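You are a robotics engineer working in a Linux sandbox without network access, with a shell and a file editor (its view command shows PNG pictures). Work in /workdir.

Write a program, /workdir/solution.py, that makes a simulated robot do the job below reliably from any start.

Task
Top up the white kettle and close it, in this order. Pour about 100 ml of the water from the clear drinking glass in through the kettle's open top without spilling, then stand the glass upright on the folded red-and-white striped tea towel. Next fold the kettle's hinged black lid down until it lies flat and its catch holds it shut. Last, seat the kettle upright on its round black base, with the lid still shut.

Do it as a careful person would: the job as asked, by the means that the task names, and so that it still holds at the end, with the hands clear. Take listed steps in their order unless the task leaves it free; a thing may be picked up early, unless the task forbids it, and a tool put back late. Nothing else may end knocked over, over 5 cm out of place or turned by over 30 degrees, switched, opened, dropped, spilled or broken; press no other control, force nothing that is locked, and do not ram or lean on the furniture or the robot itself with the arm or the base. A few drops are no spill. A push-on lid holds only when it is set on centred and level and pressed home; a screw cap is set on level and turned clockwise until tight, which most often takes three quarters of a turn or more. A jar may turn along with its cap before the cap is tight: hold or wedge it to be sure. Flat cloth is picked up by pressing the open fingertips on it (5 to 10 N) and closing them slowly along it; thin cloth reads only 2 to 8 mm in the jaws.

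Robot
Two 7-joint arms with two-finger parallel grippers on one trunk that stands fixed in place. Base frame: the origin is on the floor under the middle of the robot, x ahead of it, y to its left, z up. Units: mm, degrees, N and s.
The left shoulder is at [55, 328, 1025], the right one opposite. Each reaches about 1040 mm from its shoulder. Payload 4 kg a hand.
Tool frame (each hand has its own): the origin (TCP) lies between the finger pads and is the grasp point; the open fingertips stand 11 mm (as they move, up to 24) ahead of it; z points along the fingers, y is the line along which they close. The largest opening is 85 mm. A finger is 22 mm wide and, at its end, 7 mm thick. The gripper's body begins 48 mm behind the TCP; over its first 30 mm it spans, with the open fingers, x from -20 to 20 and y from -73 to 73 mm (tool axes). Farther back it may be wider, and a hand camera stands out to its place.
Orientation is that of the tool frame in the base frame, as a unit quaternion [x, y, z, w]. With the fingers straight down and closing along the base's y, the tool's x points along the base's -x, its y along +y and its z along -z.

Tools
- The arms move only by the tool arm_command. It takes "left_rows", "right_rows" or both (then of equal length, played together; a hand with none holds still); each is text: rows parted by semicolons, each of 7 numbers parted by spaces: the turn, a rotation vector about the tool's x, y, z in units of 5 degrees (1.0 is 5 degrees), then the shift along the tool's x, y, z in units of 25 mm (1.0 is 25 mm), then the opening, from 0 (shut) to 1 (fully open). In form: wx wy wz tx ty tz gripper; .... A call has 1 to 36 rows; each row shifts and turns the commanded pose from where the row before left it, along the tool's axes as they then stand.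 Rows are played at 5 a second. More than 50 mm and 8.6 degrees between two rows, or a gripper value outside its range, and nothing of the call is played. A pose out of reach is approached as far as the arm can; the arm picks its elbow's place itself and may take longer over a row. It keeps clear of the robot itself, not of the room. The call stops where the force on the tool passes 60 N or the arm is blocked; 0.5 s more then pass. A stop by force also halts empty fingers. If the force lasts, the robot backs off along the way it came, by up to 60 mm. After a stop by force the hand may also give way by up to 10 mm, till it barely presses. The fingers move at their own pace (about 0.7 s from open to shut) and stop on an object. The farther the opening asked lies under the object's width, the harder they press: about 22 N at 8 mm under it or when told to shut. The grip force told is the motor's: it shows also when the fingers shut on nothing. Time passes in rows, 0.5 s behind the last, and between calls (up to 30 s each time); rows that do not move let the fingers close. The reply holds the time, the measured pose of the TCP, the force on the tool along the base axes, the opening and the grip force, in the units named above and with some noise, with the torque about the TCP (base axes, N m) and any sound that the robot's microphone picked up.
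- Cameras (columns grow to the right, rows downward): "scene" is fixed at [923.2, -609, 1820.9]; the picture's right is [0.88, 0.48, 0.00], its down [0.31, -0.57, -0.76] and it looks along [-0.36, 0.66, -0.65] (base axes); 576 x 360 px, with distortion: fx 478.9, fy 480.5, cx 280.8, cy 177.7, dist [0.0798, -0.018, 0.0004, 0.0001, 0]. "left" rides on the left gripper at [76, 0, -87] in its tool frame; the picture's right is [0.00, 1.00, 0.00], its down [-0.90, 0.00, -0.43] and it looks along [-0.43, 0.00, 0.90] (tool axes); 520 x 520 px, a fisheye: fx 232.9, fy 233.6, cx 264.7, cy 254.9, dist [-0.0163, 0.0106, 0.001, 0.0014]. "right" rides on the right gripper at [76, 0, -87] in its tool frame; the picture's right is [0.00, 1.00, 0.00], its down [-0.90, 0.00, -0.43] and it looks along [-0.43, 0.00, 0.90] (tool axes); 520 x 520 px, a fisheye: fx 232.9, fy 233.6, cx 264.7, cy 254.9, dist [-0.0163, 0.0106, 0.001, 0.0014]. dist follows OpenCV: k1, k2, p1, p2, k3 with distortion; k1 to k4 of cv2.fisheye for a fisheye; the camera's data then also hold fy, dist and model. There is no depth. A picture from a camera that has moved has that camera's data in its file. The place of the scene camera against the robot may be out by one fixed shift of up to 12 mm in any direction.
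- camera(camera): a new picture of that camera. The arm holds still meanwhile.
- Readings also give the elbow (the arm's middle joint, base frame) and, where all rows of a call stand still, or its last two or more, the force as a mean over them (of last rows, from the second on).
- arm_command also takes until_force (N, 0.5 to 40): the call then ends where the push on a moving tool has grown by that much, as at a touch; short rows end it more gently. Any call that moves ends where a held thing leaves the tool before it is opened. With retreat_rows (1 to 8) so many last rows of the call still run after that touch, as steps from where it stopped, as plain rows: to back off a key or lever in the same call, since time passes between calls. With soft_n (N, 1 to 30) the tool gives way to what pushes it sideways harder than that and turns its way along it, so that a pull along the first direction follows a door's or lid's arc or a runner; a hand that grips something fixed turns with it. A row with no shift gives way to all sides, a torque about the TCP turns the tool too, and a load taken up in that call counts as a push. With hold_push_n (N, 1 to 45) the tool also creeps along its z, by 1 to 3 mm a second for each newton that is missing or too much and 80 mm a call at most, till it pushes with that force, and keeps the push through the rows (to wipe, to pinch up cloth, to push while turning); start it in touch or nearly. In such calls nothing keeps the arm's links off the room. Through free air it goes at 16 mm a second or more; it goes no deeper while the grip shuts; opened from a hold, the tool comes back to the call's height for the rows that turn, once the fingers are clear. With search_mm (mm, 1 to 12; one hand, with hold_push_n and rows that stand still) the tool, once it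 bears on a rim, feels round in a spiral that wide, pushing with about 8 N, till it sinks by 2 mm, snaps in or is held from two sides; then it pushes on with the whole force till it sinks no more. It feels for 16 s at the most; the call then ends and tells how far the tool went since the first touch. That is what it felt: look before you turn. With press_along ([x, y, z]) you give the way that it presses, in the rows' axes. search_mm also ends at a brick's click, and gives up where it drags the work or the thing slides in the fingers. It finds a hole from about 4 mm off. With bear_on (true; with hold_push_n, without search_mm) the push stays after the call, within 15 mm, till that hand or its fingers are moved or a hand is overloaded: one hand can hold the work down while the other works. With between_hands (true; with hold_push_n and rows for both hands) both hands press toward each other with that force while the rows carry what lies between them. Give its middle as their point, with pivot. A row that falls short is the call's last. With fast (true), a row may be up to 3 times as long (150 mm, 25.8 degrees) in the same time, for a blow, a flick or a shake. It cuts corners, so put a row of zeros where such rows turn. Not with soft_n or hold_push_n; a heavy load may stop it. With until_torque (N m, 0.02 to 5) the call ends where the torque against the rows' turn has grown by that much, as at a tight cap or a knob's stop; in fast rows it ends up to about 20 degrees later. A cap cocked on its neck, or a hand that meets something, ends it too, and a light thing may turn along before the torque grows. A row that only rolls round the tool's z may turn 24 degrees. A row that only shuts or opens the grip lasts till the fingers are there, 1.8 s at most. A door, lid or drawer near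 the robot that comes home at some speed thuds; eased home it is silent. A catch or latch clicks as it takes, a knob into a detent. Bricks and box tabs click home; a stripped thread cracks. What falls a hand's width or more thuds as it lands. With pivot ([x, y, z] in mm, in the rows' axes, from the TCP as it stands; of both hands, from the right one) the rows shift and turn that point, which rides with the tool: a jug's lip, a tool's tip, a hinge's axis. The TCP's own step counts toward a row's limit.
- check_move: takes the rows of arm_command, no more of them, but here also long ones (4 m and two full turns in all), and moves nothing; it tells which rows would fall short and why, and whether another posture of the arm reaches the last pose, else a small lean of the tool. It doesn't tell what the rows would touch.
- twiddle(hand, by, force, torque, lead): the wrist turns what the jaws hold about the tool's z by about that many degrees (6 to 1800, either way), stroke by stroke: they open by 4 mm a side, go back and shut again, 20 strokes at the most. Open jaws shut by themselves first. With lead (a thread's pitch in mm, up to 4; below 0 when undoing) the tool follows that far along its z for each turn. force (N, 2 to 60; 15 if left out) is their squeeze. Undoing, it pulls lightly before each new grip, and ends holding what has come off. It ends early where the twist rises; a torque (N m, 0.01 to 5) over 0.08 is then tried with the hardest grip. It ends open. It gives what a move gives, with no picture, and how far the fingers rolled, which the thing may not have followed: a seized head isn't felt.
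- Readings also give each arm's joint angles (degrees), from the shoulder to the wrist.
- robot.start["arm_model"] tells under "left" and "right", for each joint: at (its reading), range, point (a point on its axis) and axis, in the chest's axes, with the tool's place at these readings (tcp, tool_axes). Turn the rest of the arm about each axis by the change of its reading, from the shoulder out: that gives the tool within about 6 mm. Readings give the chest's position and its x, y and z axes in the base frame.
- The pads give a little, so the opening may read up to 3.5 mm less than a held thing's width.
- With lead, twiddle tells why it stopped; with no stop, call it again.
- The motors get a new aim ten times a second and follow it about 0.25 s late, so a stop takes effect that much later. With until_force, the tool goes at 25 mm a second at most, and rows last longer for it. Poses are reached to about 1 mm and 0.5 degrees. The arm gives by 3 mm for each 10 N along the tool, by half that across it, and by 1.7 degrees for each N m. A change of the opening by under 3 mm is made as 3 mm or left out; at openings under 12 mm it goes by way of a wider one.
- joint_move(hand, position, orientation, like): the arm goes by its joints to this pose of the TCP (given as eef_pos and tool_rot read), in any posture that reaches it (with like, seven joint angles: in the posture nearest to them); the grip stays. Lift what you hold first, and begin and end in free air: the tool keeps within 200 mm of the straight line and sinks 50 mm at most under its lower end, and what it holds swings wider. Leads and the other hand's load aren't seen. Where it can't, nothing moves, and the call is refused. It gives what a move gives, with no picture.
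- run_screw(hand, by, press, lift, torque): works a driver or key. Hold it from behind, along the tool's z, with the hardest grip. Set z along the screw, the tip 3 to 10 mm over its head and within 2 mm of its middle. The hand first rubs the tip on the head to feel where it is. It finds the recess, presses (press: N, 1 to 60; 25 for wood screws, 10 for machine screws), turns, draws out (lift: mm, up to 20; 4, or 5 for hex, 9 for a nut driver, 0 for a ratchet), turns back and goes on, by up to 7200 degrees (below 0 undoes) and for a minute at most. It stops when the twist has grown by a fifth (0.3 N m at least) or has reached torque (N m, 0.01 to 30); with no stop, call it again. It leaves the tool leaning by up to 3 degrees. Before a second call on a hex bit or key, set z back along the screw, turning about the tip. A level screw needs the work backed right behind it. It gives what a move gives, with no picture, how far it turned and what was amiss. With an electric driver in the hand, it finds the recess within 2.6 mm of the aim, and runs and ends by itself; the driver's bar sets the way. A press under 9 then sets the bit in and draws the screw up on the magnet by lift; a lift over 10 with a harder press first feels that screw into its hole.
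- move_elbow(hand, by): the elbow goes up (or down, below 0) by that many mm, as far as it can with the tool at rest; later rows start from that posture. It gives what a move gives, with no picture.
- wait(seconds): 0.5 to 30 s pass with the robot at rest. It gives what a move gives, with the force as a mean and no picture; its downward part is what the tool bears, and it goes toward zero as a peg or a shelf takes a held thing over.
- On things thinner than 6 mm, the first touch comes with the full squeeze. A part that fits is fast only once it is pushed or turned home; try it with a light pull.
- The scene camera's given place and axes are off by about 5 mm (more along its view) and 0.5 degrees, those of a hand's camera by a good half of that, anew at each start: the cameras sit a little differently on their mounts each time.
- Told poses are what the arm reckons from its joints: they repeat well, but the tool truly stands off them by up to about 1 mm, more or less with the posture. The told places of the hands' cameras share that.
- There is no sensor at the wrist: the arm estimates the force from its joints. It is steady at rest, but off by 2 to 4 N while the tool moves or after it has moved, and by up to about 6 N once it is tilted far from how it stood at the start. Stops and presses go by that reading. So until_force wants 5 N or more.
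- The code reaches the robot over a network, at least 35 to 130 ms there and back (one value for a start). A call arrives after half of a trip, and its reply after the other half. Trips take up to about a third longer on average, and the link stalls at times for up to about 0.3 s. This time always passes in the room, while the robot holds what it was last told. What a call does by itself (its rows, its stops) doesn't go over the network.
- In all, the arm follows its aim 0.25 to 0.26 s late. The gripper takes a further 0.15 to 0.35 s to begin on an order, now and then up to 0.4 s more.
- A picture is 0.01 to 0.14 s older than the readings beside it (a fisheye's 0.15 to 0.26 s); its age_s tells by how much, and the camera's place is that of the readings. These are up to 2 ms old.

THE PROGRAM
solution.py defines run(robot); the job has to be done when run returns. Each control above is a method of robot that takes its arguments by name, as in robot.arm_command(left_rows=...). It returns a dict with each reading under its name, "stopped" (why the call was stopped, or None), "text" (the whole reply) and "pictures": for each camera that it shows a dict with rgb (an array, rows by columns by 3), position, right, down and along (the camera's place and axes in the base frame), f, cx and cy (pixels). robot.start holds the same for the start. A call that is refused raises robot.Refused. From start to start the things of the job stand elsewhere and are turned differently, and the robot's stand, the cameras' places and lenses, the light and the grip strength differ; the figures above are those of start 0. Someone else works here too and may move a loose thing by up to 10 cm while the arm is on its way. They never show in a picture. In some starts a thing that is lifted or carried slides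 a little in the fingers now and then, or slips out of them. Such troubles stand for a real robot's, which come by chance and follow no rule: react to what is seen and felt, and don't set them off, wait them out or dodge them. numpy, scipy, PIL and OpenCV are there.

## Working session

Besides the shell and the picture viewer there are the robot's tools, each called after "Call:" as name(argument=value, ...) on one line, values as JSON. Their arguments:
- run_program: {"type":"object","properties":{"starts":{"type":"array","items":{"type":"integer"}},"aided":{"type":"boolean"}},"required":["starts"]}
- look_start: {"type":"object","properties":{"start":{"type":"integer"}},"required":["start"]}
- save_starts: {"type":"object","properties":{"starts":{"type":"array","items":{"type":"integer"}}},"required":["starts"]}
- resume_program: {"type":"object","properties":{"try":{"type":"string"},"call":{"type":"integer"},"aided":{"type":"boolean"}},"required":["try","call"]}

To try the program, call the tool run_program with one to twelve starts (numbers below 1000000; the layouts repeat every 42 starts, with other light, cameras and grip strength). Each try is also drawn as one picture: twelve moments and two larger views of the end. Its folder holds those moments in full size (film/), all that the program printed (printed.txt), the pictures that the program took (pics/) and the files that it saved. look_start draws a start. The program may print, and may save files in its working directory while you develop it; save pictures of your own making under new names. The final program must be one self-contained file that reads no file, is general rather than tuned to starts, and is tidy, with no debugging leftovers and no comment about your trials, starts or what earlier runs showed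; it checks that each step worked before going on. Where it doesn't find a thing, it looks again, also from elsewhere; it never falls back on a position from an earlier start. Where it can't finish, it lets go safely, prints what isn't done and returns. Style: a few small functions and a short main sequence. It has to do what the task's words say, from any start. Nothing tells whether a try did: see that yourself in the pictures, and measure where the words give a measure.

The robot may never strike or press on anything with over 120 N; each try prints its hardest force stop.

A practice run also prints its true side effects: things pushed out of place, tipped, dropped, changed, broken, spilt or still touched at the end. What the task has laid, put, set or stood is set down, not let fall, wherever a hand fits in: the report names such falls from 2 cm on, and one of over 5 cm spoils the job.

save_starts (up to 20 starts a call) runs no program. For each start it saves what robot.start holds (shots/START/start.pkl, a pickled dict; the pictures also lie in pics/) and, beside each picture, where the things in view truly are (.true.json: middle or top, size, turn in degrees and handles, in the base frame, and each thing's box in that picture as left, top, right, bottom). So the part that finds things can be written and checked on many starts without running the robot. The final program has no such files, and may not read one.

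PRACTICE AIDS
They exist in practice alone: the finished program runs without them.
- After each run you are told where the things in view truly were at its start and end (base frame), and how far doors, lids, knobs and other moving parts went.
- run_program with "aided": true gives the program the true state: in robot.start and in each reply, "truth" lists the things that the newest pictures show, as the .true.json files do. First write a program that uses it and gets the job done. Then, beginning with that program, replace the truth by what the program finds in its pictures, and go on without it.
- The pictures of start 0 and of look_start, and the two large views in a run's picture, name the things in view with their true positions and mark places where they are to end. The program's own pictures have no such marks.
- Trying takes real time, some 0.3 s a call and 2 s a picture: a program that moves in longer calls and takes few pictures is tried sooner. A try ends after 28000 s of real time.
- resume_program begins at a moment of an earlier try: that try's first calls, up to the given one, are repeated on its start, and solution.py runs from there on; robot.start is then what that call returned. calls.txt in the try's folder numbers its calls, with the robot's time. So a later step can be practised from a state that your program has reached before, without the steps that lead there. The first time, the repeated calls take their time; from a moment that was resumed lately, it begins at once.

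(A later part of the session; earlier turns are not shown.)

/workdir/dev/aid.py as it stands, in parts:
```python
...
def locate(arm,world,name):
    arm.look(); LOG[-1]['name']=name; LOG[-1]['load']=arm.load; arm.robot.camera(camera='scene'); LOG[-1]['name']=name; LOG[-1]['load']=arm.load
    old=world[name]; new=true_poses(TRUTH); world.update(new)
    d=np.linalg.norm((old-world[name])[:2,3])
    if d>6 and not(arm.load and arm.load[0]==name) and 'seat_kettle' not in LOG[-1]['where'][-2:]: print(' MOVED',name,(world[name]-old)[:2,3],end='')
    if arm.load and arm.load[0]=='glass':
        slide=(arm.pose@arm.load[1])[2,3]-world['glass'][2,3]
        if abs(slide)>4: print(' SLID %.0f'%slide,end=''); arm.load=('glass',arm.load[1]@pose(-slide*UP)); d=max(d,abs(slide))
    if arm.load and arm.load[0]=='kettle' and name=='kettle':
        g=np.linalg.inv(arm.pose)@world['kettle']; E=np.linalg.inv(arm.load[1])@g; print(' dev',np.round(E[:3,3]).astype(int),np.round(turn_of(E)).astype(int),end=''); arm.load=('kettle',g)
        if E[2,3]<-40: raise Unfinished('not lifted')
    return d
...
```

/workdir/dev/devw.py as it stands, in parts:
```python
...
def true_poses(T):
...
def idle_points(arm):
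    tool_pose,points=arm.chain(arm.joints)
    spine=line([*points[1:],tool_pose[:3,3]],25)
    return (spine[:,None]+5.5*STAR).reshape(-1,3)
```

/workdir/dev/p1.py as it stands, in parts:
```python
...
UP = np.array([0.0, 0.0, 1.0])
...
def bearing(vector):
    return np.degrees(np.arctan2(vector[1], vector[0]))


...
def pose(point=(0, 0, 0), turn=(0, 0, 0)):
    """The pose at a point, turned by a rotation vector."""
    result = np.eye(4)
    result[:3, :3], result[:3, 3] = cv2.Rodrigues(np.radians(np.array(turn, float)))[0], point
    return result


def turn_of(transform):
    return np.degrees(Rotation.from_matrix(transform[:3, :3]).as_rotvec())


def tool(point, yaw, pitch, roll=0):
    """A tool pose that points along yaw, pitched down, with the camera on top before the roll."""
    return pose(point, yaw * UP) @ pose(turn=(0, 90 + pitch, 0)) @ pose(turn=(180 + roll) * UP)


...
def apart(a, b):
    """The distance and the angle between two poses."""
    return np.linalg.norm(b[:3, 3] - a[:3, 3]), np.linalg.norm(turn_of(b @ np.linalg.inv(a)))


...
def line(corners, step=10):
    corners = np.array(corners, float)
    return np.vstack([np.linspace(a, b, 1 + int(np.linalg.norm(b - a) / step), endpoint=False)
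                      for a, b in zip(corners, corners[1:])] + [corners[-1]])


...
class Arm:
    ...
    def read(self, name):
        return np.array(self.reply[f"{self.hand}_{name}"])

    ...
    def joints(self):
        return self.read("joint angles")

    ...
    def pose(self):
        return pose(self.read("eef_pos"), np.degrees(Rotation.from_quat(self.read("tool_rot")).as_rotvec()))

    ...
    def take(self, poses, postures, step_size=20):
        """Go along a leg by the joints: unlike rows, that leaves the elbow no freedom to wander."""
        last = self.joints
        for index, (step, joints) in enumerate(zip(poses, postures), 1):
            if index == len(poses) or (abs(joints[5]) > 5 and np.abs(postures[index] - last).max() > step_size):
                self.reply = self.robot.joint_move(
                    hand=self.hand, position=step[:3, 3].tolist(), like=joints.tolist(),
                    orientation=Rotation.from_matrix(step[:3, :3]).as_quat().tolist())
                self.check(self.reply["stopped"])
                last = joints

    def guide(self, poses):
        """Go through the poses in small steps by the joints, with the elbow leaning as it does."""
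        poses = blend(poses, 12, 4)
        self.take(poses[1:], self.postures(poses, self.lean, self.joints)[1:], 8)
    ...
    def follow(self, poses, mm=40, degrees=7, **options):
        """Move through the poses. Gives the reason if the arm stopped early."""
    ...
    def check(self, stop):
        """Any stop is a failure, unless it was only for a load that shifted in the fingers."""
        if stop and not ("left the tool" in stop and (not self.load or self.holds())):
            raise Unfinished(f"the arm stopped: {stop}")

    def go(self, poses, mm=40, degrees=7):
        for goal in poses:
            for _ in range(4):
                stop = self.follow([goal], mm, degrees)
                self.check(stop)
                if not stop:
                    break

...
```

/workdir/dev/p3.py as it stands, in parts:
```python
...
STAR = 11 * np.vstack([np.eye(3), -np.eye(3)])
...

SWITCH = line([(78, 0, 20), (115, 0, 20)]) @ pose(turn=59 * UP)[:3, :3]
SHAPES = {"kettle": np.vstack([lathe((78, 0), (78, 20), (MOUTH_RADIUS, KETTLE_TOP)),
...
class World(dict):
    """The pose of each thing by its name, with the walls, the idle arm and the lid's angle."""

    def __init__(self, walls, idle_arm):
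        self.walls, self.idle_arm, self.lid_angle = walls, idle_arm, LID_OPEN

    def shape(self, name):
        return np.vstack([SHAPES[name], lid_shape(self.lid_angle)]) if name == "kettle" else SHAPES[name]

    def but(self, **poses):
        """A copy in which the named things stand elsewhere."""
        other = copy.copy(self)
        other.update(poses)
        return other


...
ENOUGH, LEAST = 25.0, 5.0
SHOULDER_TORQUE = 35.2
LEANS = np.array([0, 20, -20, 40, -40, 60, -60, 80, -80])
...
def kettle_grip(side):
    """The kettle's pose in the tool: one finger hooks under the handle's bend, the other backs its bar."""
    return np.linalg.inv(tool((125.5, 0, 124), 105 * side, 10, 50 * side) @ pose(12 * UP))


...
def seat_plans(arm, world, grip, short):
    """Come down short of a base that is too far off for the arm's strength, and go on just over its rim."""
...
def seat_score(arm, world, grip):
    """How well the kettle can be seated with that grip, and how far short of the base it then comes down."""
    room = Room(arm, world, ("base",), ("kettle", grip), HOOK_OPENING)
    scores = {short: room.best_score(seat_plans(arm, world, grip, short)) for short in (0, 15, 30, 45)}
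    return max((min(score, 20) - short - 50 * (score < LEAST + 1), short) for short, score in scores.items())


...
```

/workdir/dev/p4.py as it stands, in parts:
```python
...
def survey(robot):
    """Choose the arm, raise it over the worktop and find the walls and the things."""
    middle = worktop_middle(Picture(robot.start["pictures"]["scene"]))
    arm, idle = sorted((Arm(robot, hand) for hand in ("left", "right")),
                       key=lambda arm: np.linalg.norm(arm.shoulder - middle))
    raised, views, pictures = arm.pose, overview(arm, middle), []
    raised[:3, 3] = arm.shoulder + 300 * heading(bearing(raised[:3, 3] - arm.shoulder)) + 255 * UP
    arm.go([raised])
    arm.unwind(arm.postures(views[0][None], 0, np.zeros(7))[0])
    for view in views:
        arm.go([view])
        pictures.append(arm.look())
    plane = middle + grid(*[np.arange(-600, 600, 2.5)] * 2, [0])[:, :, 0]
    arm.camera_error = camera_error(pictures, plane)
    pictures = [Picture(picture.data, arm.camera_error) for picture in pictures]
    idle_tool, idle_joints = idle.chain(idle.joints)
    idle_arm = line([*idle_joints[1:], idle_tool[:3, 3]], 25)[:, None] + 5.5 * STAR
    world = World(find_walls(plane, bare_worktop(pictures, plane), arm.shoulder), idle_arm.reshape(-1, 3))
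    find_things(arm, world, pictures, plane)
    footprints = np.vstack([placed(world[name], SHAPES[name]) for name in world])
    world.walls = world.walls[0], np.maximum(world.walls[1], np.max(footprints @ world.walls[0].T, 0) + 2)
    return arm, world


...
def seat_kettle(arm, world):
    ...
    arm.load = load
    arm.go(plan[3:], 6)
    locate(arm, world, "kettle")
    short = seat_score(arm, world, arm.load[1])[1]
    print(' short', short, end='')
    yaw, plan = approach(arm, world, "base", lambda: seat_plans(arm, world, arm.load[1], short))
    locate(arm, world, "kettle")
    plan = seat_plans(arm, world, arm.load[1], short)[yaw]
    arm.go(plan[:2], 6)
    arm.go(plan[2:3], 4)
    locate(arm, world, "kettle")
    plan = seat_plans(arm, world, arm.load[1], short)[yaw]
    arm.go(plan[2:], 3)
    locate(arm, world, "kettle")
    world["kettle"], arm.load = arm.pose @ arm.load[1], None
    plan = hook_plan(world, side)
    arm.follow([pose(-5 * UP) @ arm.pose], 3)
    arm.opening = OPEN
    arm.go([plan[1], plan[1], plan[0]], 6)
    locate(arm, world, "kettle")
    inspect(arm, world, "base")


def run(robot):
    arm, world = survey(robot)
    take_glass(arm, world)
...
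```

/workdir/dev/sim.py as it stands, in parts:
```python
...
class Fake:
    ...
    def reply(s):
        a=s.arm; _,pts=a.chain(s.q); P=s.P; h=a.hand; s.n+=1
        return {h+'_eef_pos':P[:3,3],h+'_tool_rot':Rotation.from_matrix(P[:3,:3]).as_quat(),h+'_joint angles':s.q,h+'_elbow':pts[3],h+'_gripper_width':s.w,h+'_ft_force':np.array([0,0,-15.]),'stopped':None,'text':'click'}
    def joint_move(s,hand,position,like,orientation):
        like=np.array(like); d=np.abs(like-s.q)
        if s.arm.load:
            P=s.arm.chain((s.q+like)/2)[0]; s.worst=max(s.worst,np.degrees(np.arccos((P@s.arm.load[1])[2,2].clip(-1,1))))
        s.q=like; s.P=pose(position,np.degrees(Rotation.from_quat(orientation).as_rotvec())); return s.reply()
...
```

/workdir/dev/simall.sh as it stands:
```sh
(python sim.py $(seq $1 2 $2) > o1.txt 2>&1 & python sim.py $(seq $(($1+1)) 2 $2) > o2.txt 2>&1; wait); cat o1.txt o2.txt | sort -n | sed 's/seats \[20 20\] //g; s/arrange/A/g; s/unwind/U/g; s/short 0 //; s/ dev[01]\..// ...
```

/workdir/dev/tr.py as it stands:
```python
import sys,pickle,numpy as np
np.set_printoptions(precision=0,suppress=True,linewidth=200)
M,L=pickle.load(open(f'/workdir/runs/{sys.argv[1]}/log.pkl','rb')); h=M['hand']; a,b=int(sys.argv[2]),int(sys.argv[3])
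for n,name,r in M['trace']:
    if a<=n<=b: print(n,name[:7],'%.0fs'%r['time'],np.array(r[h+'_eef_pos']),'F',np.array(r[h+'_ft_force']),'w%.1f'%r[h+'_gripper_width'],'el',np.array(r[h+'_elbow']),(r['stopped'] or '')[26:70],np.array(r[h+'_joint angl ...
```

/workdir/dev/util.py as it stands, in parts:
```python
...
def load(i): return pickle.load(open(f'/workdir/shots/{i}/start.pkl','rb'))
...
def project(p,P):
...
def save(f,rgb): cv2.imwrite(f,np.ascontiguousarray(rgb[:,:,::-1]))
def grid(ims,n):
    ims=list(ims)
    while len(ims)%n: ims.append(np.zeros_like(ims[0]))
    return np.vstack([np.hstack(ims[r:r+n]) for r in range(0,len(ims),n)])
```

Call:
run_program(starts=[55,47,66,77,50,53,73,42], aided=true)

```text
start 55: the program ran to its end; ended at 302 s after 219 calls; force stops 0; side effects: none; picture: runs/029_start55/film.png
truly, at the start (base frame, mm): drinking glass middle [656.0, -9.0, 956.0], turned 131.0 degrees; kettle middle [862.0, -67.0, 1008.0], turned -100.0 degrees; folded tea towel middle [606.0, 317.0, 918.0], turned 131.0 degrees; kettle lid middle [859.0, -88.0, 1166.0], turned to 81.8 degrees (shut 0.0, open 82.0); kettle base top [889.0, 242.0, 927.0], turned 120.0 degrees
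truly, at the end (base frame, mm): drinking glass middle [605.0, 316.0, 973.0], turned 131.0 degrees; kettle middle [870.0, 215.0, 1024.0], turned -116.0 degrees; folded tea towel middle [606.0, 317.0, 918.0], turned 132.0 degrees; kettle lid middle [882.0, 240.0, 1125.0], turned to -0.0 degrees (shut 0.0, open 82.0); kettle switch middle [772.0, 236.0, 948.0], turned to 0.0 degrees (shut 0.0, open 14.0); kettle base middle [889.0, 242.0, 921.0], turned -150.0 degrees; top kitchen unit drawer middle [725.0, 199.0, 787.0], slid to 0.0 (shut 0.0, open 475.0); kettle base cord middle [998.0, 105.0, 958.0]; kettle base plug middle [1088.0, 140.0, 1080.0], turned -90.0 degrees; empty condensed milk tin middle [1030.0, 30.0, 951.0], turned -180.0 degrees; washing-up liquid cap middle [1008.0, -69.0, 1091.0], turned -90.0 degrees; bottle of washing-up liquid middle [1008.0, -69.0, 1002.0], turned -90.0 degrees; second kitchen unit drawer middle [725.0, 199.0, 642.0], slid to 0.0 (shut 0.0, open 475.0)
truly, parts that move: kettle lid turns from 0 (shut) to 82 (open) degrees: 81.8 at the start, -0 to 81.9 on the way, -0 at the end; kettle switch turns from 0 (shut) to 14 (open) degrees: 0 at the start, 0 to 0 on the way, 0 at the end; top kitchen unit drawer slides from 0 (shut) to 475 (open) mm: 0 at the start, 0 to 0 on the way, 0 at the end; second kitchen unit drawer slides from 0 (shut) to 475 (open) mm: 0 at the start, 0 to 0 on the way, 0 at the end; tap spout turns from 0 (shut) to 60 (open) degrees: 0 at the start, 0 to 0 on the way, 0 at the end; tap lever turns from 0 (shut) to 40 (open) degrees: -0 at the start, -0 to -0 on the way, -0 at the end
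walls 2 unwind SLID 23 seats [20 20] arrange [  0. 135.] [142 click] seats [20 20] dev [ -3 -13   2] [-2  2  6] short 0 [base -120 l40 m32] dev [  0 -11   0] [-2  0  3] dev [  1 -11   1] [-2  0  3] dev [ 0 -6 -1] [0 0 2] END [-4.5  2.7] z -1.0 tilt 0

start 47: the program ran to its end; ended at 337 s after 255 calls; force stops 0; side effects: none; picture: runs/029_start47/film.png
truly, at the start (base frame, mm): drinking glass middle [655.0, 134.0, 956.0], turned 72.0 degrees; kettle middle [914.0, 33.0, 1008.0], turned -89.0 degrees; folded tea towel middle [646.0, 362.0, 918.0], turned 129.0 degrees; kettle lid middle [915.0, 11.0, 1166.0], turned to 81.8 degrees (shut 0.0, open 82.0); kettle base top [934.0, 329.0, 927.0], turned 163.0 degrees
truly, at the end (base frame, mm): drinking glass middle [646.0, 362.0, 973.0], turned 82.0 degrees; kettle middle [919.0, 299.0, 1024.0], turned -107.0 degrees; folded tea towel middle [646.0, 362.0, 918.0], turned 129.0 degrees; kettle lid middle [928.0, 326.0, 1125.0], turned to -0.0 degrees (shut 0.0, open 82.0); kettle switch middle [820.0, 305.0, 948.0], turned to 0.0 degrees (shut 0.0, open 14.0); kettle base middle [934.0, 329.0, 921.0], turned -107.0 degrees; top kitchen unit drawer middle [775.0, 199.0, 787.0], slid to 0.0 (shut 0.0, open 475.0); kettle base cord middle [1075.0, 176.0, 943.0]; kettle base plug middle [1138.0, 140.0, 1080.0], turned -90.0 degrees; empty condensed milk tin middle [1080.0, 30.0, 951.0], turned -180.0 degrees; second kitchen unit drawer middle [775.0, 199.0, 642.0], slid to 0.0 (shut 0.0, open 475.0); bottle of washing-up liquid middle [1058.0, -69.0, 1002.0], turned -90.0 degrees; washing-up liquid cap middle [1058.0, -69.0, 1091.0], turned -90.0 degrees
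truly, parts that move: kettle lid turns from 0 (shut) to 82 (open) degrees: 81.8 at the start, -0 to 81.9 on the way, -0 at the end; kettle switch turns from 0 (shut) to 14 (open) degrees: 0 at the start, 0 to 0 on the way, 0 at the end; top kitchen unit drawer slides from 0 (shut) to 475 (open) mm: 0 at the start, 0 to 0 on the way, 0 at the end; second kitchen unit drawer slides from 0 (shut) to 475 (open) mm: 0 at the start, 0 to 0 on the way, 0 at the end; tap spout turns from 0 (shut) to 60 (open) degrees: 0 at the start, 0 to 0 on the way, 0 at the end
walls 2 unwind seats [20 20] arrange [  0. 135.] [kettle 53 l80 m19] arrange [60. 15.] arrange [60.  0.] [kettle 0 l0 m15] MOVED kettle [-55.7  15.5] [181 click] seats [20 20] dev [-4 -9  4] [-3  2  4] short 0 [base -110 l60 m31] dev [  1 -14  -1] [-2  0  4] dev [  0 -10   1] [-2  0  4] dev [ 0 -5 -1] [0 0 2] END [-5.4  1.6] z -1.0 tilt 0

start 66: the program ran to its end; ended at 272 s after 199 calls; force stops 0; side effects: none; picture: runs/029_start66/film.png
truly, at the start (base frame, mm): drinking glass middle [661.0, 49.0, 956.0], turned 30.0 degrees; kettle middle [893.0, 59.0, 1008.0], turned -102.0 degrees; folded tea towel middle [654.0, 354.0, 918.0], turned 117.0 degrees; kettle lid middle [889.0, 38.0, 1166.0], turned to 81.8 degrees (shut 0.0, open 82.0); kettle base top [943.0, 360.0, 927.0], turned 62.0 degrees
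truly, at the end (base frame, mm): drinking glass middle [656.0, 354.0, 973.0], turned 40.0 degrees; kettle middle [931.0, 331.0, 1024.0], turned -103.0 degrees; folded tea towel middle [654.0, 354.0, 918.0], turned 117.0 degrees; kettle lid middle [938.0, 358.0, 1125.0], turned to -0.0 degrees (shut 0.0, open 82.0); kettle switch middle [832.0, 329.0, 948.0], turned to 0.0 degrees (shut 0.0, open 14.0); kettle base middle [943.0, 360.0, 921.0], turned 152.0 degrees; kettle base cord middle [999.0, 209.0, 978.0]; top kitchen unit drawer middle [775.0, 199.0, 787.0], slid to 0.0 (shut 0.0, open 475.0); kettle base plug middle [1138.0, 140.0, 1080.0], turned -90.0 degrees; empty condensed milk tin middle [1080.0, 30.0, 951.0], turned -180.0 degrees; second kitchen unit drawer middle [775.0, 199.0, 642.0], slid to 0.0 (shut 0.0, open 475.0); bottle of washing-up liquid middle [1058.0, -69.0, 1002.0], turned -90.0 degrees
truly, parts that move: kettle lid turns from 0 (shut) to 82 (open) degrees: 81.8 at the start, -0 to 81.8 on the way, -0 at the end; kettle switch turns from 0 (shut) to 14 (open) degrees: 0 at the start, 0 to 0 on the way, 0 at the end; top kitchen unit drawer slides from 0 (shut) to 475 (open) mm: 0 at the start, 0 to 0 on the way, 0 at the end; second kitchen unit drawer slides from 0 (shut) to 475 (open) mm: 0 at the start, 0 to 0 on the way, 0 at the end; tap spout turns from 0 (shut) to 60 (open) degrees: 0 at the start, 0 to 0 on the way, 0 at the end
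walls 2 unwind seats [20. 11.] arrange [ 0. 15.] [125 click] seats [20. 11.] dev [ -5 -13   3] [-3  2  6] short 0 [base -105 l80 m18] dev [  2 -11  -1] [-2 -1  4] dev [ 1 -9 -1] [-2  0  2] dev [ 0 -4  0] [0 0 2] END [-4.6  3.2] z -1.0 tilt 0

start 77: the program ran to its end; ended at 384 s after 267 calls; force stops 0; side effects: kettle is still touched; kettle lid is still touched; picture: runs/029_start77/film.png
truly, at the start (base frame, mm): drinking glass middle [610.0, -55.0, 956.0], turned 144.0 degrees; kettle middle [861.0, 76.0, 1008.0], turned -89.0 degrees; folded tea towel middle [591.0, 442.0, 918.0], turned -112.0 degrees; kettle lid middle [862.0, 54.0, 1166.0], turned to 81.8 degrees (shut 0.0, open 82.0); kettle base top [953.0, 375.0, 927.0], turned -83.0 degrees
truly, at the end (base frame, mm): drinking glass middle [591.0, 442.0, 973.0], turned 174.0 degrees; kettle middle [907.0, 445.0, 1031.0], turned -126.0 degrees; folded tea towel middle [591.0, 442.0, 918.0], turned -112.0 degrees; kettle lid middle [918.0, 479.0, 1130.0], turned to -0.0 degrees (shut 0.0, open 82.0); kettle base top [953.0, 370.0, 929.0], turned -86.0 degrees; kettle switch middle [819.0, 472.0, 946.0], turned to 0.0 degrees (shut 0.0, open 14.0); kettle base middle [953.0, 370.0, 924.0], turned 4.0 degrees; kettle base cord middle [1020.0, 318.0, 967.0]; kettle base plug middle [1088.0, 190.0, 1080.0], turned -90.0 degrees; top kitchen unit drawer middle [725.0, 249.0, 787.0], slid to 0.0 (shut 0.0, open 475.0)
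truly, parts that move: kettle lid turns from 0 (shut) to 82 (open) degrees: 81.8 at the start, -0 to 82 on the way, -0 at the end; kettle switch turns from 0 (shut) to 14 (open) degrees: 0 at the start, 0 to 0 on the way, 0 at the end; top kitchen unit drawer slides from 0 (shut) to 475 (open) mm: 0 at the start, 0 to 0 on the way, 0 at the end; second kitchen unit drawer slides from 0 (shut) to 475 (open) mm: 0 at the start, 0 to 0 on the way, 0 at the end; tap spout turns from 0 (shut) to 60 (open) degrees: 0 at the start, 0 to 0 on the way, 0 at the end
walls 2 unwind seats [ 9. 20.] arrange [  0. 120.] unwind [kettle 54 l80 m19] MOVED kettle [  6.2 -11.5] arrange [ 0. 60.] unwind arrange [ 0. 30.] MOVED kettle [ 9.2 17.3] [220 click] seats [ 9. 20.] dev [-6 14  4] [ 2  3 -6] short 0 cannot [base 145 l60 m24] dev [ 2 -8 -2] [ 4 -1  9] FAILED Unfinished('the arm stopped: stopped in row 12 (left hand): the arm was blocked; the commanded pose is now the measured one') ['seat_kettle', 'go', 'check'] END [1.9 9.5] z 82.0 tilt 6

start 50: the program ran to its end; ended at 527 s after 376 calls; force stops 0; side effects: none; picture: runs/029_start50/film.png
truly, at the start (base frame, mm): drinking glass middle [676.0, 146.0, 956.0], turned -49.0 degrees; kettle middle [893.0, 94.0, 1008.0], turned 7.0 degrees; folded tea towel middle [625.0, 324.0, 918.0], turned 100.0 degrees; kettle lid middle [915.0, 97.0, 1166.0], turned to 81.8 degrees (shut 0.0, open 82.0)
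truly, at the end (base frame, mm): drinking glass middle [624.0, 323.0, 973.0], turned -49.0 degrees; kettle middle [981.0, 336.0, 1029.0], turned 130.0 degrees; folded tea towel middle [625.0, 324.0, 918.0], turned 100.0 degrees; kettle lid middle [997.0, 314.0, 1130.0], turned to -0.0 degrees (shut 0.0, open 82.0); kettle base middle [1014.0, 310.0, 921.0], turned -5.0 degrees; kettle base cord middle [1075.0, 261.0, 958.0]; top kitchen unit drawer middle [775.0, 199.0, 787.0], slid to 0.0 (shut 0.0, open 475.0); kettle base plug middle [1138.0, 140.0, 1080.0], turned -90.0 degrees; empty condensed milk tin middle [1080.0, 30.0, 951.0], turned -180.0 degrees; washing-up liquid cap middle [1058.0, -69.0, 1091.0], turned -90.0 degrees; bottle of washing-up liquid middle [1058.0, -69.0, 1002.0], turned -90.0 degrees; second kitchen unit drawer middle [775.0, 199.0, 642.0], slid to 0.0 (shut 0.0, open 475.0)
truly, parts that move: kettle lid turns from 0 (shut) to 82 (open) degrees: 81.8 at the start, -0 to 81.9 on the way, -0 at the end; top kitchen unit drawer slides from 0 (shut) to 475 (open) mm: 0 at the start, 0 to 0 on the way, 0 at the end; kettle switch turns from 0 (shut) to 14 (open) degrees: 0 at the start, 0 to 0 on the way, 0 at the end; second kitchen unit drawer slides from 0 (shut) to 475 (open) mm: 0 at the start, 0 to 0 on the way, 0 at the end
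walls 2 unwind SLID 25 SLID -10 seats [-74. -15.] arrange [180.  15.] MOVED kettle [ 8.4 -7.3] arrange [120.   0.] [kettle 5 l0 m11] MOVED kettle [-55.5  16.1] arrange [120.   0.] MOVED kettle [-55.2  18.5] arrange [ 0. 90.] [kettle 5 l0 m18] arrange [ 0. 30.] arrange [ 0. 75.] [kettle 5 l0 m10] arrange [ 0. 60.] [kettle 48 l0 m10] MOVED kettle [ 6.9 -0.5] arrange [ 0. 15.] [277 click] seats [-74. -15.] unwind dev [-4 13  4] [ 2  2 -6] short 30 [base 135 l80 m7] dev [ 0  6 -1] [ 1  0 -1] dev [-1 10  0] [ 3  1 -2] dev [ 1  8 -1] [ 1  0 -2] END [-9.7  1.1] z 4.0 tilt 1

start 53: the program ran to its end; ended at 77 s after 56 calls; force stops 0; side effects: none; picture: runs/029_start53/film.png
truly, at the start (base frame, mm): drinking glass middle [670.0, -66.0, 956.0], turned 63.0 degrees; kettle middle [840.0, 53.0, 1008.0], turned 97.0 degrees; folded tea towel middle [556.0, 152.0, 918.0], turned 6.0 degrees; kettle lid middle [837.0, 75.0, 1166.0], turned to 81.8 degrees (shut 0.0, open 82.0); kettle base top [880.0, 346.0, 927.0], turned 89.0 degrees
truly, at the end (base frame, mm): drinking glass middle [670.0, -66.0, 956.0], turned 63.0 degrees; kettle middle [847.0, 53.0, 1008.0], turned 81.0 degrees; folded tea towel middle [556.0, 152.0, 918.0], turned 6.0 degrees; kettle lid middle [850.0, 74.0, 1166.0], turned to 81.8 degrees (shut 0.0, open 82.0); kettle base top [880.0, 346.0, 927.0], turned 89.0 degrees; top kitchen unit drawer middle [725.0, 199.0, 787.0], slid to 0.0 (shut 0.0, open 475.0); kettle switch middle [946.0, 62.0, 932.0], turned to 0.0 degrees (shut 0.0, open 14.0)
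truly, parts that move: kettle lid turns from 0 (shut) to 82 (open) degrees: 81.8 at the start, 81.8 to 81.9 on the way, 81.8 at the end; kettle switch turns from 0 (shut) to 14 (open) degrees: 0 at the start, 0 to 0 on the way, 0 at the end; top kitchen unit drawer slides from 0 (shut) to 475 (open) mm: 0 at the start, 0 to 0 on the way, 0 at the end; second kitchen unit drawer slides from 0 (shut) to 475 (open) mm: 0 at the start, 0 to 0 on the way, 0 at the end
walls 2 arrange [ 0. 15.] FAILED Refused('it found no way there; nothing moved') ['take_glass', 'approach', 'travel'] END [ -38.2 -325.6] z -17.0 tilt 0

start 73: the program ran to its end; ended at 385 s after 283 calls; force stops 0; side effects: none; picture: runs/029_start73/film.png
truly, at the start (base frame, mm): drinking glass middle [687.0, 63.0, 956.0], turned 147.0 degrees; kettle middle [879.0, 109.0, 1008.0], turned 92.0 degrees; folded tea towel middle [612.0, 436.0, 918.0], turned 98.0 degrees; kettle lid middle [877.0, 131.0, 1166.0], turned to 81.8 degrees (shut 0.0, open 82.0); kettle base top [921.0, 426.0, 927.0], turned 176.0 degrees
truly, at the end (base frame, mm): drinking glass middle [613.0, 436.0, 973.0], turned 157.0 degrees; kettle middle [910.0, 395.0, 1024.0], turned -102.0 degrees; folded tea towel middle [612.0, 436.0, 918.0], turned 98.0 degrees; kettle lid middle [916.0, 423.0, 1125.0], turned to -0.0 degrees (shut 0.0, open 82.0); kettle base top [921.0, 426.0, 927.0], turned 176.0 degrees; kettle switch middle [810.0, 392.0, 948.0], turned to 0.0 degrees (shut 0.0, open 14.0); kettle base middle [921.0, 426.0, 921.0], turned -94.0 degrees; top kitchen unit drawer middle [725.0, 249.0, 787.0], slid to 0.0 (shut 0.0, open 475.0); kettle base cord middle [1047.0, 271.0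, 944.0]; kettle base plug middle [1088.0, 190.0, 1080.0], turned -90.0 degrees; empty condensed milk tin middle [1030.0, 80.0, 951.0], turned -180.0 degrees; second kitchen unit drawer middle [725.0, 249.0, 642.0], slid to 0.0 (shut 0.0, open 475.0); washing-up liquid cap middle [1008.0, -19.0, 1091.0], turned -90.0 degrees; bottle of washing-up liquid middle [1008.0, -19.0, 1002.0], turned -90.0 degrees
truly, parts that move: kettle lid turns from 0 (shut) to 82 (open) degrees: 81.8 at the start, -0 to 81.9 on the way, -0 at the end; top kitchen unit drawer slides from 0 (shut) to 475 (open) mm: 0 at the start, 0 to 0 on the way, 0 at the end; kettle switch turns from 0 (shut) to 14 (open) degrees: 0 at the start, 0 to 0 on the way, 0 at the end; second kitchen unit drawer slides from 0 (shut) to 475 (open) mm: 0 at the start, 0 to 0 on the way, 0 at the end; tap spout turns from 0 (shut) to 60 (open) degrees: 0 at the start, 0 to 0 on the way, 0 at the end
walls 2 unwind seats [ 20. -20.] arrange [  0. 120.] [kettle 60 l80 m18] arrange [ 0. 60.] arrange [ 0. 45.] [205 click] seats [ 20. -20.] dev [ -4 -13   3] [-3  2  6] short 0 [base -105 l60 m31] dev [  0 -12   0] [-2  0  4] dev [ 0 -8  0] [-1  0  3] dev [ 0 -3 -1] [0 0 1] END [-4.1  1.3] z -1.0 tilt 0

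start 42: the program ran to its end; ended at 323 s after 234 calls; force stops 0; side effects: none; picture: runs/029_start42/film.png
truly, at the start (base frame, mm): drinking glass middle [615.0, -91.0, 956.0], turned 109.0 degrees; kettle middle [823.0, 133.0, 1008.0], turned -12.0 degrees; folded tea towel middle [562.0, 224.0, 918.0], turned 54.0 degrees; kettle lid middle [844.0, 129.0, 1166.0], turned to 81.8 degrees (shut 0.0, open 82.0); kettle base top [959.0, 317.0, 927.0], turned -64.0 degrees
truly, at the end (base frame, mm): drinking glass middle [562.0, 222.0, 973.0], turned 122.0 degrees; kettle middle [956.0, 272.0, 1027.0], turned -104.0 degrees; folded tea towel middle [562.0, 224.0, 918.0], turned 53.0 degrees; kettle lid middle [959.0, 291.0, 1130.0], turned to -0.0 degrees (shut 0.0, open 82.0); kettle switch middle [860.0, 279.0, 947.0], turned to 0.0 degrees (shut 0.0, open 14.0); kettle base middle [977.0, 301.0, 921.0], turned 24.0 degrees; kettle base cord middle [1018.0, 261.0, 959.0]; kettle base plug middle [1088.0, 140.0, 1080.0], turned -90.0 degrees; top kitchen unit drawer middle [725.0, 199.0, 787.0], slid to 0.0 (shut 0.0, open 475.0); empty condensed milk tin middle [1030.0, 30.0, 951.0], turned -180.0 degrees; washing-up liquid cap middle [1008.0, -69.0, 1091.0], turned -90.0 degrees; bottle of washing-up liquid middle [1008.0, -69.0, 1002.0], turned -90.0 degrees; second kitchen unit drawer middle [725.0, 199.0, 642.0], slid to 0.0 (shut 0.0, open 475.0)
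truly, parts that move: kettle lid turns from 0 (shut) to 82 (open) degrees: 81.8 at the start, -0 to 81.9 on the way, -0 at the end; kettle switch turns from 0 (shut) to 14 (open) degrees: 0 at the start, 0 to 0 on the way, 0 at the end; top kitchen unit drawer slides from 0 (shut) to 475 (open) mm: 0 at the start, 0 to 0 on the way, 0 at the end; second kitchen unit drawer slides from 0 (shut) to 475 (open) mm: 0 at the start, 0 to 0 on the way, 0 at the end
walls 2 unwind seats [ 5 20] arrange [ 0. 75.] unwind arrange [ 0. 45.] [kettle 50 l60 m17] [153 click] seats [ 5 20] dev [ -2 -12   3] [-3  1  6] short 15 [base -105 l80 m18] dev [  0 -12   0] [-2  0  4] dev [ 0 -7  0] [-1  0  2] dev [ 1 -4  0] [0 0 2] END [-9.4 11. ] z 2.0 tilt 5
```

```bash
cd /workdir/dev; cat > hang2.py <<'E'
import sys,pickle,glob
for f in('p1','p2a','p2b','p3','devw'): exec(open(f+'.py').read())
np.set_printoptions(precision=0,suppress=True,linewidth=200)
for pat in sys.argv[1:]:
  for d in sorted(glob.glob('/workdir/runs/'+pat)):
    try: M,L=pickle.load(open(d+'/log.pkl','rb'))
    except: continue
    h=M['hand']; out=[]
    for l in L:
        if l['cam']=='scene' and l.get('load') and l['load'][0]=='kettle':
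            r=l['last']; P=pose(r[h+'_eef_pos'],np.degrees(Rotation.from_quat(r[h+'_tool_rot']).as_rotvec())); K=true_poses(l['all'])['kettle']
            T=np.linalg.inv(K)@P; y=bearing(T[:3,2]); out.append('%3.0fs d%3.0f t%d w%.0f y%3.0f'%(r['time'],abs(y)-90,l['all']['kettle']['tilt'],r[h+'_gripper_width'],np.sign(y)*T[1,3]))
    if out: print(d.split('/')[-1],' | '.join(out))
E
python hang2.py '02[3-5]*' '029*'; python tr.py 029_start77 245 270 j; python tr.py 029_start53 45 60 j; tail -3 ../runs/029_start53/calls.txt
```

```text
023_start12 184s d -1 t2 w63 y -1 | 200s d -2 t1 w63 y -3 | 202s d -2 t2 w63 y -2
025_start0 255s d -2 t5 w62 y  4 | 284s d -4 t1 w60 y  2 | 286s d -2 t1 w63 y  3 | 295s d -3 t2 w61 y -4 | 303s d -9 t4 w61 y -9
025_start10 183s d -1 t5 w63 y  3 | 198s d -1 t1 w62 y  3 | 200s d -1 t1 w62 y  3 | 206s d -0 t1 w62 y  3 | 210s d -0 t1 w62 y  3
025_start13 204s d 65 t0 w60 y  5 | 212s d 66 t0 w60 y-226 | 214s d 66 t0 w60 y-226
025_start31 192s d 52 t0 w60 y 13 | 207s d  1 t0 w60 y187 | 208s d  1 t0 w60 y187
025_start35 199s d -1 t5 w65 y  3 | 218s d -2 t1 w64 y  3 | 219s d -2 t1 w64 y  3 | 229s d -8 t3 w63 y  2 | 234s d-12 t1 w63 y  2
025_start6 277s d 83 t0 w60 y 14 | 292s d 66 t0 w60 y-165 | 293s d 66 t0 w60 y-165
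029_start42 266s d  9 t4 w64 y  5 | 288s d  5 t2 w64 y  4 | 290s d  5 t2 w64 y  4 | 297s d  2 t1 w63 y  5 | 302s d  1 t0 w63 y  4
029_start47 294s d 10 t5 w62 y  6 | 300s d  5 t2 w62 y  5 | 301s d  6 t2 w62 y  6 | 308s d  2 t1 w62 y  4 | 313s d  0 t0 w62 y  5
029_start50 450s d  9 t4 w63 y  7 | 480s d  8 t2 w63 y  7 | 482s d  8 t2 w63 y  8 | 491s d  5 t4 w61 y  5 | 497s d  3 t1 w62 y  7
029_start55 257s d  8 t4 w64 y  6 | 263s d  5 t2 w64 y  5 | 265s d  5 t2 w64 y  6 | 273s d  2 t1 w64 y  6 | 277s d  1 t0 w64 y  7
029_start66 230s d  9 t5 w64 y  6 | 234s d  5 t2 w63 y  5 | 236s d  5 t2 w63 y  5 | 243s d  2 t1 w63 y  6 | 247s d  0 t0 w63 y  6
029_start73 341s d  8 t4 w64 y  5 | 346s d  4 t2 w63 y  4 | 348s d  4 t2 w63 y  4 | 355s d  1 t1 w63 y  4 | 359s d  1 t0 w63 y  5
029_start77 363s d  8 t5 w62 y  7 | 373s d 10 t4 w61 y  7 | 374s d 17 t6 w64 y  7
247 arm_com 353s [ 725.  122. 1030.] F [-0.  0.  4.] w85.0 el [ 243.  -24. 1159.]  [  64.   71.   58.   57. -151.  -66.   30.]
248 arm_com 354s [ 770.  176. 1018.] F [-1.  0.  3.] w85.0 el [ 278.   -6. 1153.]  [  58.   72.   59.   58. -150.  -59.   28.]
249 arm_com 356s [ 769.  176. 1029.] F [ 1. -0. -5.] w83.9 el [ 278.   -2. 1164.]  [  58.   70.   58.   58. -149.  -60.   30.]
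250 arm_com 358s [ 768.  176. 1033.] F [-1.  1.  2.] w63.7 el [ 280.   -0. 1165.]  [  58.   70.   58.   57. -149.  -61.   32.]
251 arm_com 361s [ 768.  178. 1123.] F [  2.   0. -12.] w61.9 el [ 273.   18. 1210.]  [  57.   63.   59.   53. -149.  -64.   38.]
252 wait 363s [ 768.  178. 1123.] F [  2.  -0. -12.] w61.9 el [ 272.   18. 1211.]  [  57.   63.   59.   53. -149.  -64.   38.]
255 joint_m 367s [ 804.  294. 1129.] F [  0.   0. -12.] w61.2 el [ 296.   57. 1241.]  [  50.   58.   59.   65. -141.  -47.   35.]
256 joint_m 369s [ 848.  430. 1136.] F [  1.   1. -12.] w59.0 el [ 347.  106. 1236.]  [  40.   59.   65.   69. -145.  -28.   42.]
257 joint_m 372s [ 856.  454. 1137.] F [  1.   1. -13.] w60.8 el [ 357.  116. 1232.]  [  37.   60.   67.   68. -148.  -25.   45.]
258 wait 373s [ 855.  452. 1138.] F [  1.   0. -13.] w60.8 el [ 357.  114. 1231.]  [  37.   60.   67.   69. -148.  -24.   45.]
261 wait 374s [ 856.  453. 1137.] F [  0.   2. -14.] w63.7 el [ 357.  116. 1232.]  [  37.   60.   66.   68. -148.  -25.   45.]
264 arm_com 378s [ 855.  453. 1154.] F [0. 0. 3.] w60.5 el [ 354.   85. 1200.] d): the held thing left the tool; the comman [  41.   65.   80.   80. -143.   -3.   34.]
265 arm_com 378s [ 855.  451. 1152.] F [-0.  0.  3.] w60.5 el [ 354.   83. 1198.] d): the held thing left the tool; the comman [  42.   65.   81.   80. -144.   -3.   34.]
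266 arm_com 381s [ 858.  450. 1134.] F [-0.  0.  4.] w60.5 el [ 358.   81. 1188.]  [  41.   66.   80.   80. -144.   -3.   32.]
267 arm_com 384s [ 852.  455. 1119.] F [ 1.  1. 10.] w59.0 el [ 370.   59. 1114.] nd): the arm was blocked; the commanded pose [  43.   77.   90.   83. -149.    2.   21.]
45 joint_m 64s [ 522.  -40. 1040.] F [-0. -2.  1.] w85.1 el [ 145.  210. 1419.]  [  57.   20.    0.  109.   82.   37. -112.]
46 wait 66s [ 522.  -40. 1040.] F [-0. -2.  1.] w85.1 el [ 146.  210. 1419.]  [  57.   20.   -0.  109.   82.   37. -112.]
49 joint_m 67s [ 522.  -40. 1040.] F [-2. -4.  0.] w85.1 el [ 127.  198. 1419.]  [  65.   20.   11.  110.   80.   33. -110.]
50 joint_m 68s [ 522.  -40. 1040.] F [-1. -2. -0.] w85.1 el [ 107.  183. 1416.]  [  74.   21.   23.  110.   76.   28. -109.]
51 joint_m 70s [ 522.  -40. 1040.] F [ 0. -2. -1.] w85.1 el [  68.  151. 1406.]  [  90.   24.   45.  110.   65.   19. -101.]
52 joint_m 72s [ 522.  -40. 1040.] F [-1. -2. -0.] w85.1 el [  48.  132. 1396.]  [ 96.  27.  55. 111.  54.  15. -92.]
53 joint_m 73s [ 522.  -40. 1040.] F [-1. -2. -0.] w85.1 el [  31.  116. 1386.]  [100.  30.  62. 111.  39.  12. -78.]
54 joint_m 75s [ 522.  -40. 1040.] F [-1. -3.  0.] w85.1 el [  20.  102. 1376.]  [102.  32.  67. 111.  17.  10. -57.]
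55 joint_m 77s [ 522.  -40. 1040.] F [-1. -4. -1.] w85.1 el [   5.   83. 1361.]  [105.  36.  74. 111. -14.  10. -27.]
53 73.1 s joint_move
54 75.0 s joint_move
55 77.2 s joint_move
```

```bash
cd /workdir/dev; cat > z4.py <<'E'
from util import *
ims=[]
for i in (0,2,10):
    p=load(i)['pictures']['scene']; im=p['rgb'].copy()
    for x,c in((0,(255,0,0)),(-50,(0,255,0)),(-100,(0,0,255))):
        for u,v in project(p,[[x,0,z] for z in range(800,1700,50)]): cv2.circle(im,(int(u),int(v)),1,c,-1)
    ims.append(im); print(p['position'])
save('v.png',grid(ims,2))
E
python z4.py
```

```text
[ 923.2 -609.  1820.9]
[1130.5 -200.1 2291.5]
[ 130.4 -949.7 1976.2]
```

View /workdir/dev/v.png

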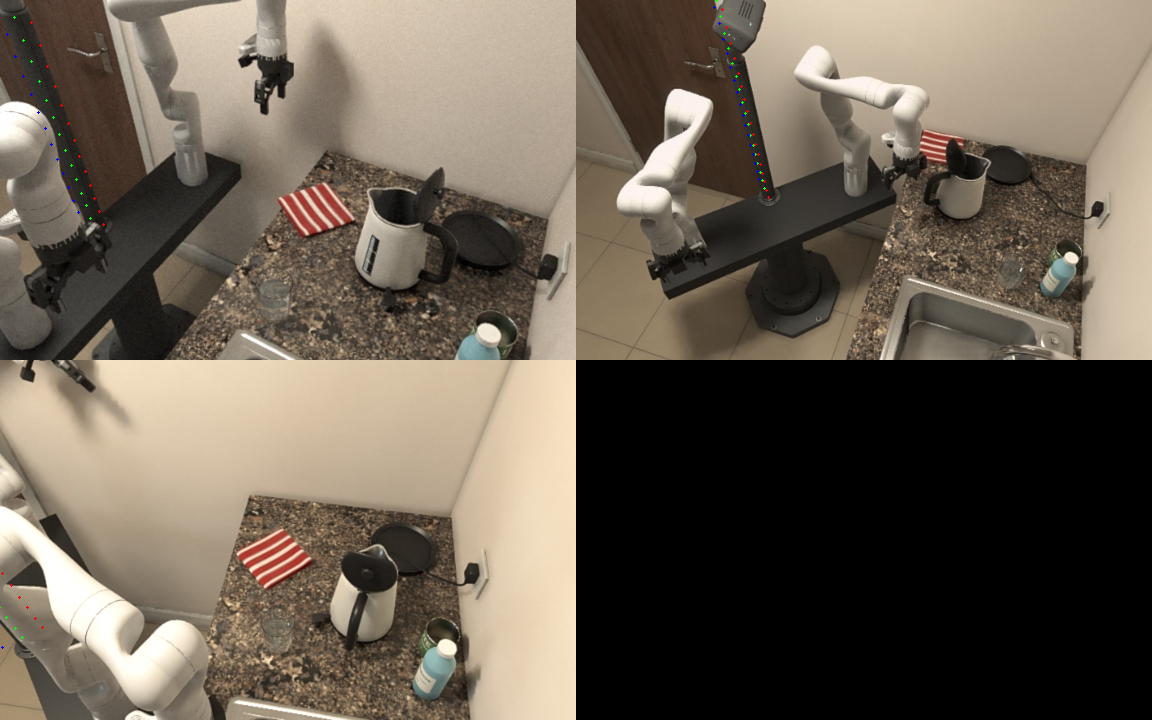

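```bash
cd /workdir/dev; python - <<'E'
s=open('p3.py').read()
s=s.replace("tool((125.5, 0, 124), 105 * side, 10, 50 * side) @ pose(12 * UP))","tool((125.5, 14 * side, 121), 90 * side, 10, 50 * side))")
s=s.replace("SHOULDER_TORQUE = 35.2","SHOULDER_TORQUE = 35.3").replace("for short in (0, 15, 30, 45)}","for short in (0, 15, 30, 45, 60)}")
s=s.replace("idle_arm","own_body").replace("the walls, the idle arm and the lid's angle","the walls, the robot's resting parts and the lid's angle")
s=s.replace("SWITCH = line(","MAST = line([(-30, 0, 900), (-30, 0, 1600)], 25)\nSWITCH = line(")
open('p3.py','w').write(s)
s=open('p1.py').read()
s=s.replace('''                self.reply = self.robot.joint_move(
                    hand=self.hand, position=step[:3, 3].tolist(), like=joints.tolist(),
                    orientation=Rotation.from_matrix(step[:3, :3]).as_quat().tolist())
                self.check(self.reply["stopped"])
''','''                try:
                    self.reply = self.robot.joint_move(
                        hand=self.hand, position=step[:3, 3].tolist(), like=joints.tolist(),
                        orientation=Rotation.from_matrix(step[:3, :3]).as_quat().tolist())
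                    self.check(self.reply["stopped"])
                except self.robot.Refused:
                    print(' REFUSED', end='')
                    self.go([step], 15, 4)
''')
open('p1.py','w').write(s)
s=open('p4.py').read()
s=s.replace('''    idle_arm = line([*idle_joints[1:], idle_tool[:3, 3]], 25)[:, None] + 5.5 * STAR
''','''    own_body = np.vstack([line([*idle_joints[1:], idle_tool[:3, 3]], 25)[:, None] + 5.5 * STAR, MAST[:, None] + 4 * STAR])
''').replace("idle_arm.reshape","own_body.reshape")
a=s.index("    arm.go(plan[:2], 6)\n    arm.go(plan[2:3], 4)"); b=s.index("    world[\"kettle\"], arm.load = arm.pose")
s=s[:a]+'''    arm.go(plan[:2], 6)
    for _ in range(5):
        drawn = world["base"][:3, 3].copy()
        locate(arm, world, "base")
        locate(arm, world, "kettle")
        plan = seat_plans(arm, world, arm.load[1], short)[yaw]
        arm.follow(plan[2:3], 3)
        locate(arm, world, "kettle")
        plan = seat_plans(arm, world, arm.load[1], short)[yaw]
        arm.follow([plan[2], pose(-1 * UP) @ plan[3]], 2)
        locate(arm, world, "base")
        off = (world["kettle"] - world["base"])[:3, 3]
        print(' off', off, 'base', (world["base"][:3, 3] - drawn)[:2], 'F%.0f' % arm.read("ft_force")[2], end='')
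        if np.hypot(*off[:2]) < 3.5:
            break
        arm.follow([pose(14 * UP) @ arm.pose], 3)
'''+s[b:]
open('p4.py','w').write(s)
for f in('aid.py','t10.py','sim.py','t9.py'):
    s=open(f).read().replace('.idle_arm','.own_body'); open(f,'w').write(s)
s=open('devw.py').read().replace("return (spine[:,None]+5.5*STAR).reshape(-1,3)","return np.vstack([spine[:,None]+5.5*STAR,MAST[:,None]+4*STAR]).reshape(-1,3)"); open('devw.py','w').write(s)
s=open('aid.py').read().replace("print(' dev',np.round(E[:3,3]).astype(int),np.round(turn_of(E)).astype(int),end='');","print(' dev%.0f/%.0f'%apart(E,np.eye(4)),end='');"); open('aid.py','w').write(s)
E
sh simall.sh 0 41 | grep -E 'FAIL|CANNOT|RANGE|short|m[5-9]\]|m1[0-2]\]'; sh mka.sh
```

```text
0 U | | | seats [-22.   5.] A [75.] U A [105.] A [90.] A [45.] [kettle 5 l0 m16] | seats [-22.   5.] U [kettle -1 l60 m12] short 15 [base 130 l80 m22] off [-168. -177.    0.] base [0.] F-15 off [-168. -177.    0.] base [0.] F-15 off [-168. -177.    0.] base [0.] F-15 off [-168. -177.    0.] base [0.] F-15 off [-168. -177.    0.] base [0.] F-15 | n224 dev2.0 t20
1 U | [kettle (0, 1) l0 m12] | | seats [-13.   9.] A [60. 30.] A [60.  0.] | U seats [-13.   9.] [base 130 l80 m9] off [-127. -355.   -0.] base [0.] F-15 off [-127. -355.   -0.] base [0.] F-15 off [-127. -355.   -0.] base [0.] F-15 off [-127. -355.   -0.] base [0.] F-15 off [-127. -355.   -0.] base [0.] F-15 | n167 t16
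6 U | | | seats [-62.] A [75.] A [30.] U | seats [-62.] U short 15 [base -85 l80 m15] off [-178. -315.    0.] base [0.] F-15 off [-178. -315.    0.] base [0.] F-15 off [-178. -315.    0.] base [0.] F-15 off [-178. -315.    0.] base [0.] F-15 off [-178. -315.    0.] base [0.] F-15 | n184 t6
8 U | | | seats [-61. -40.] A [60. 15.] U A [60.  0.] A [105.] A [ 60. 165.] A [120.] [kettle 54 l80 m16] A [60.] U A [30.] | seats [-61. -40.] short 60 cannot [base 130 l60 m21] off [-200. -218.    0.] base [0.] F-15 off [-200. -218.    0.] base [0.] F-15 off [-200. -218.    0.] base [0.] F-15 off [-200. -218.    0.] base [0.] F-15 off [-200. -218.    0.] base [0.] F-15 | n283 t29
13 U | | | A [120.  60.] U [kettle 54 l80 m12] A [120.   0.] A [15.] | U [base -110 l40 m32] off [ -76. -252.    0.] base [0.] F-15 off [ -76. -252.    0.] base [0.] F-15 off [ -76. -252.    0.] base [0.] F-15 off [ -76. -252.    0.] base [0.] F-15 off [ -76. -252.    0.] base [0.] F-15 | n215 t10
14 A [60. 15.] A [15.] U | | | seats [-15.   7.] | seats [-15.   7.] [base 130 l80 m7] off [-156. -331.   -0.] base [0.] F-15 off [-156. -331.   -0.] base [0.] F-15 off [-156. -331.   -0.] base [0.] F-15 off [-156. -331.   -0.] base [0.] F-15 off [-156. -331.   -0.] base [0.] F-15 | n165 t5
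21 A [75.] A [45.] | | | seats [-25.   3.] | seats [-25.   3.] short 15 [base 130 l80 m18] off [-126. -245.   -0.] base [0.] F-15 off [-126. -245.   -0.] base [0.] F-15 off [-126. -245.   -0.] base [0.] F-15 off [-126. -245.   -0.] base [0.] F-15 off [-126. -245.   -0.] base [0.] F-15 | n164 t6
25 U | | | seats [-13.   9.] | seats [-13.   9.] [base 130 l80 m9] off [-171. -390.    0.] base [0.] F-15 off [-171. -390.    0.] base [0.] F-15 off [-171. -390.    0.] base [0.] F-15 off [-171. -390.    0.] base [0.] F-15 off [-171. -390.    0.] base [0.] F-15 | n116 t3
27 A [90.] A [45.] | | | seats [-13.   9.] | seats [-13.   9.] cannot cannot FAILED there is no clear way to the base n127 t7
31 U | | | seats [12. -9.] A [150.] A [105.] A [60. 15.] A [60.  0.] | seats [12. -9.] U [base -95 l80 m12] off [ -98. -332.    0.] base [0.] F-15 off [ -98. -332.    0.] base [0.] F-15 off [ -98. -332.    0.] base [0.] F-15 off [ -98. -332.    0.] base [0.] F-15 off [ -98. -332.    0.] base [0.] F-15 | n193 t9
34 A [30.] [kettle 58 l40 m13] A [15.] U | | | seats [-11.  11.] A [15.] | seats [-11.  11.] [kettle -1 l60 m16] [base 130 l80 m11] off [-102. -362.    0.] base [0.] F-15 off [-102. -362.    0.] base [0.] F-15 off [-102. -362.    0.] base [0.] F-15 off [-102. -362.    0.] base [0.] F-15 off [-102. -362.    0.] base [0.] F-15 | n175 dev4.1 t12
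35 U | | | seats [-15.   8.] A [135.] A [90.] A [45.] | seats [-15.   8.] [base 130 l80 m8] off [ -93. -266.    0.] base [0.] F-15 off [ -93. -266.    0.] base [0.] F-15 off [ -93. -266.    0.] base [0.] F-15 off [ -93. -266.    0.] base [0.] F-15 off [ -93. -266.    0.] base [0.] F-15 | n217 t6
38 U | | | A [105.] U A [45.] U [kettle 53 l20 m12] | [base -90 l0 m31] off [   5. -209.    0.] base [0.] F-15 off [   5. -209.    0.] base [0.] F-15 off [   5. -209.    0.] base [0.] F-15 off [   5. -209.    0.] base [0.] F-15 off [   5. -209.    0.] base [0.] F-15 | n190 t6
41 U | | | seats [-15.   7.] A [105.] [kettle 55 l60 m19] A [60.] A [30.] | seats [-15.   7.] [base 130 l80 m7] off [-131. -179.   -0.] base [0.] F-15 off [-131. -179.   -0.] base [0.] F-15 off [-131. -179.   -0.] base [0.] F-15 off [-131. -179.   -0.] base [0.] F-15 off [-131. -179.   -0.] base [0.] F-15 | n222 t6
```

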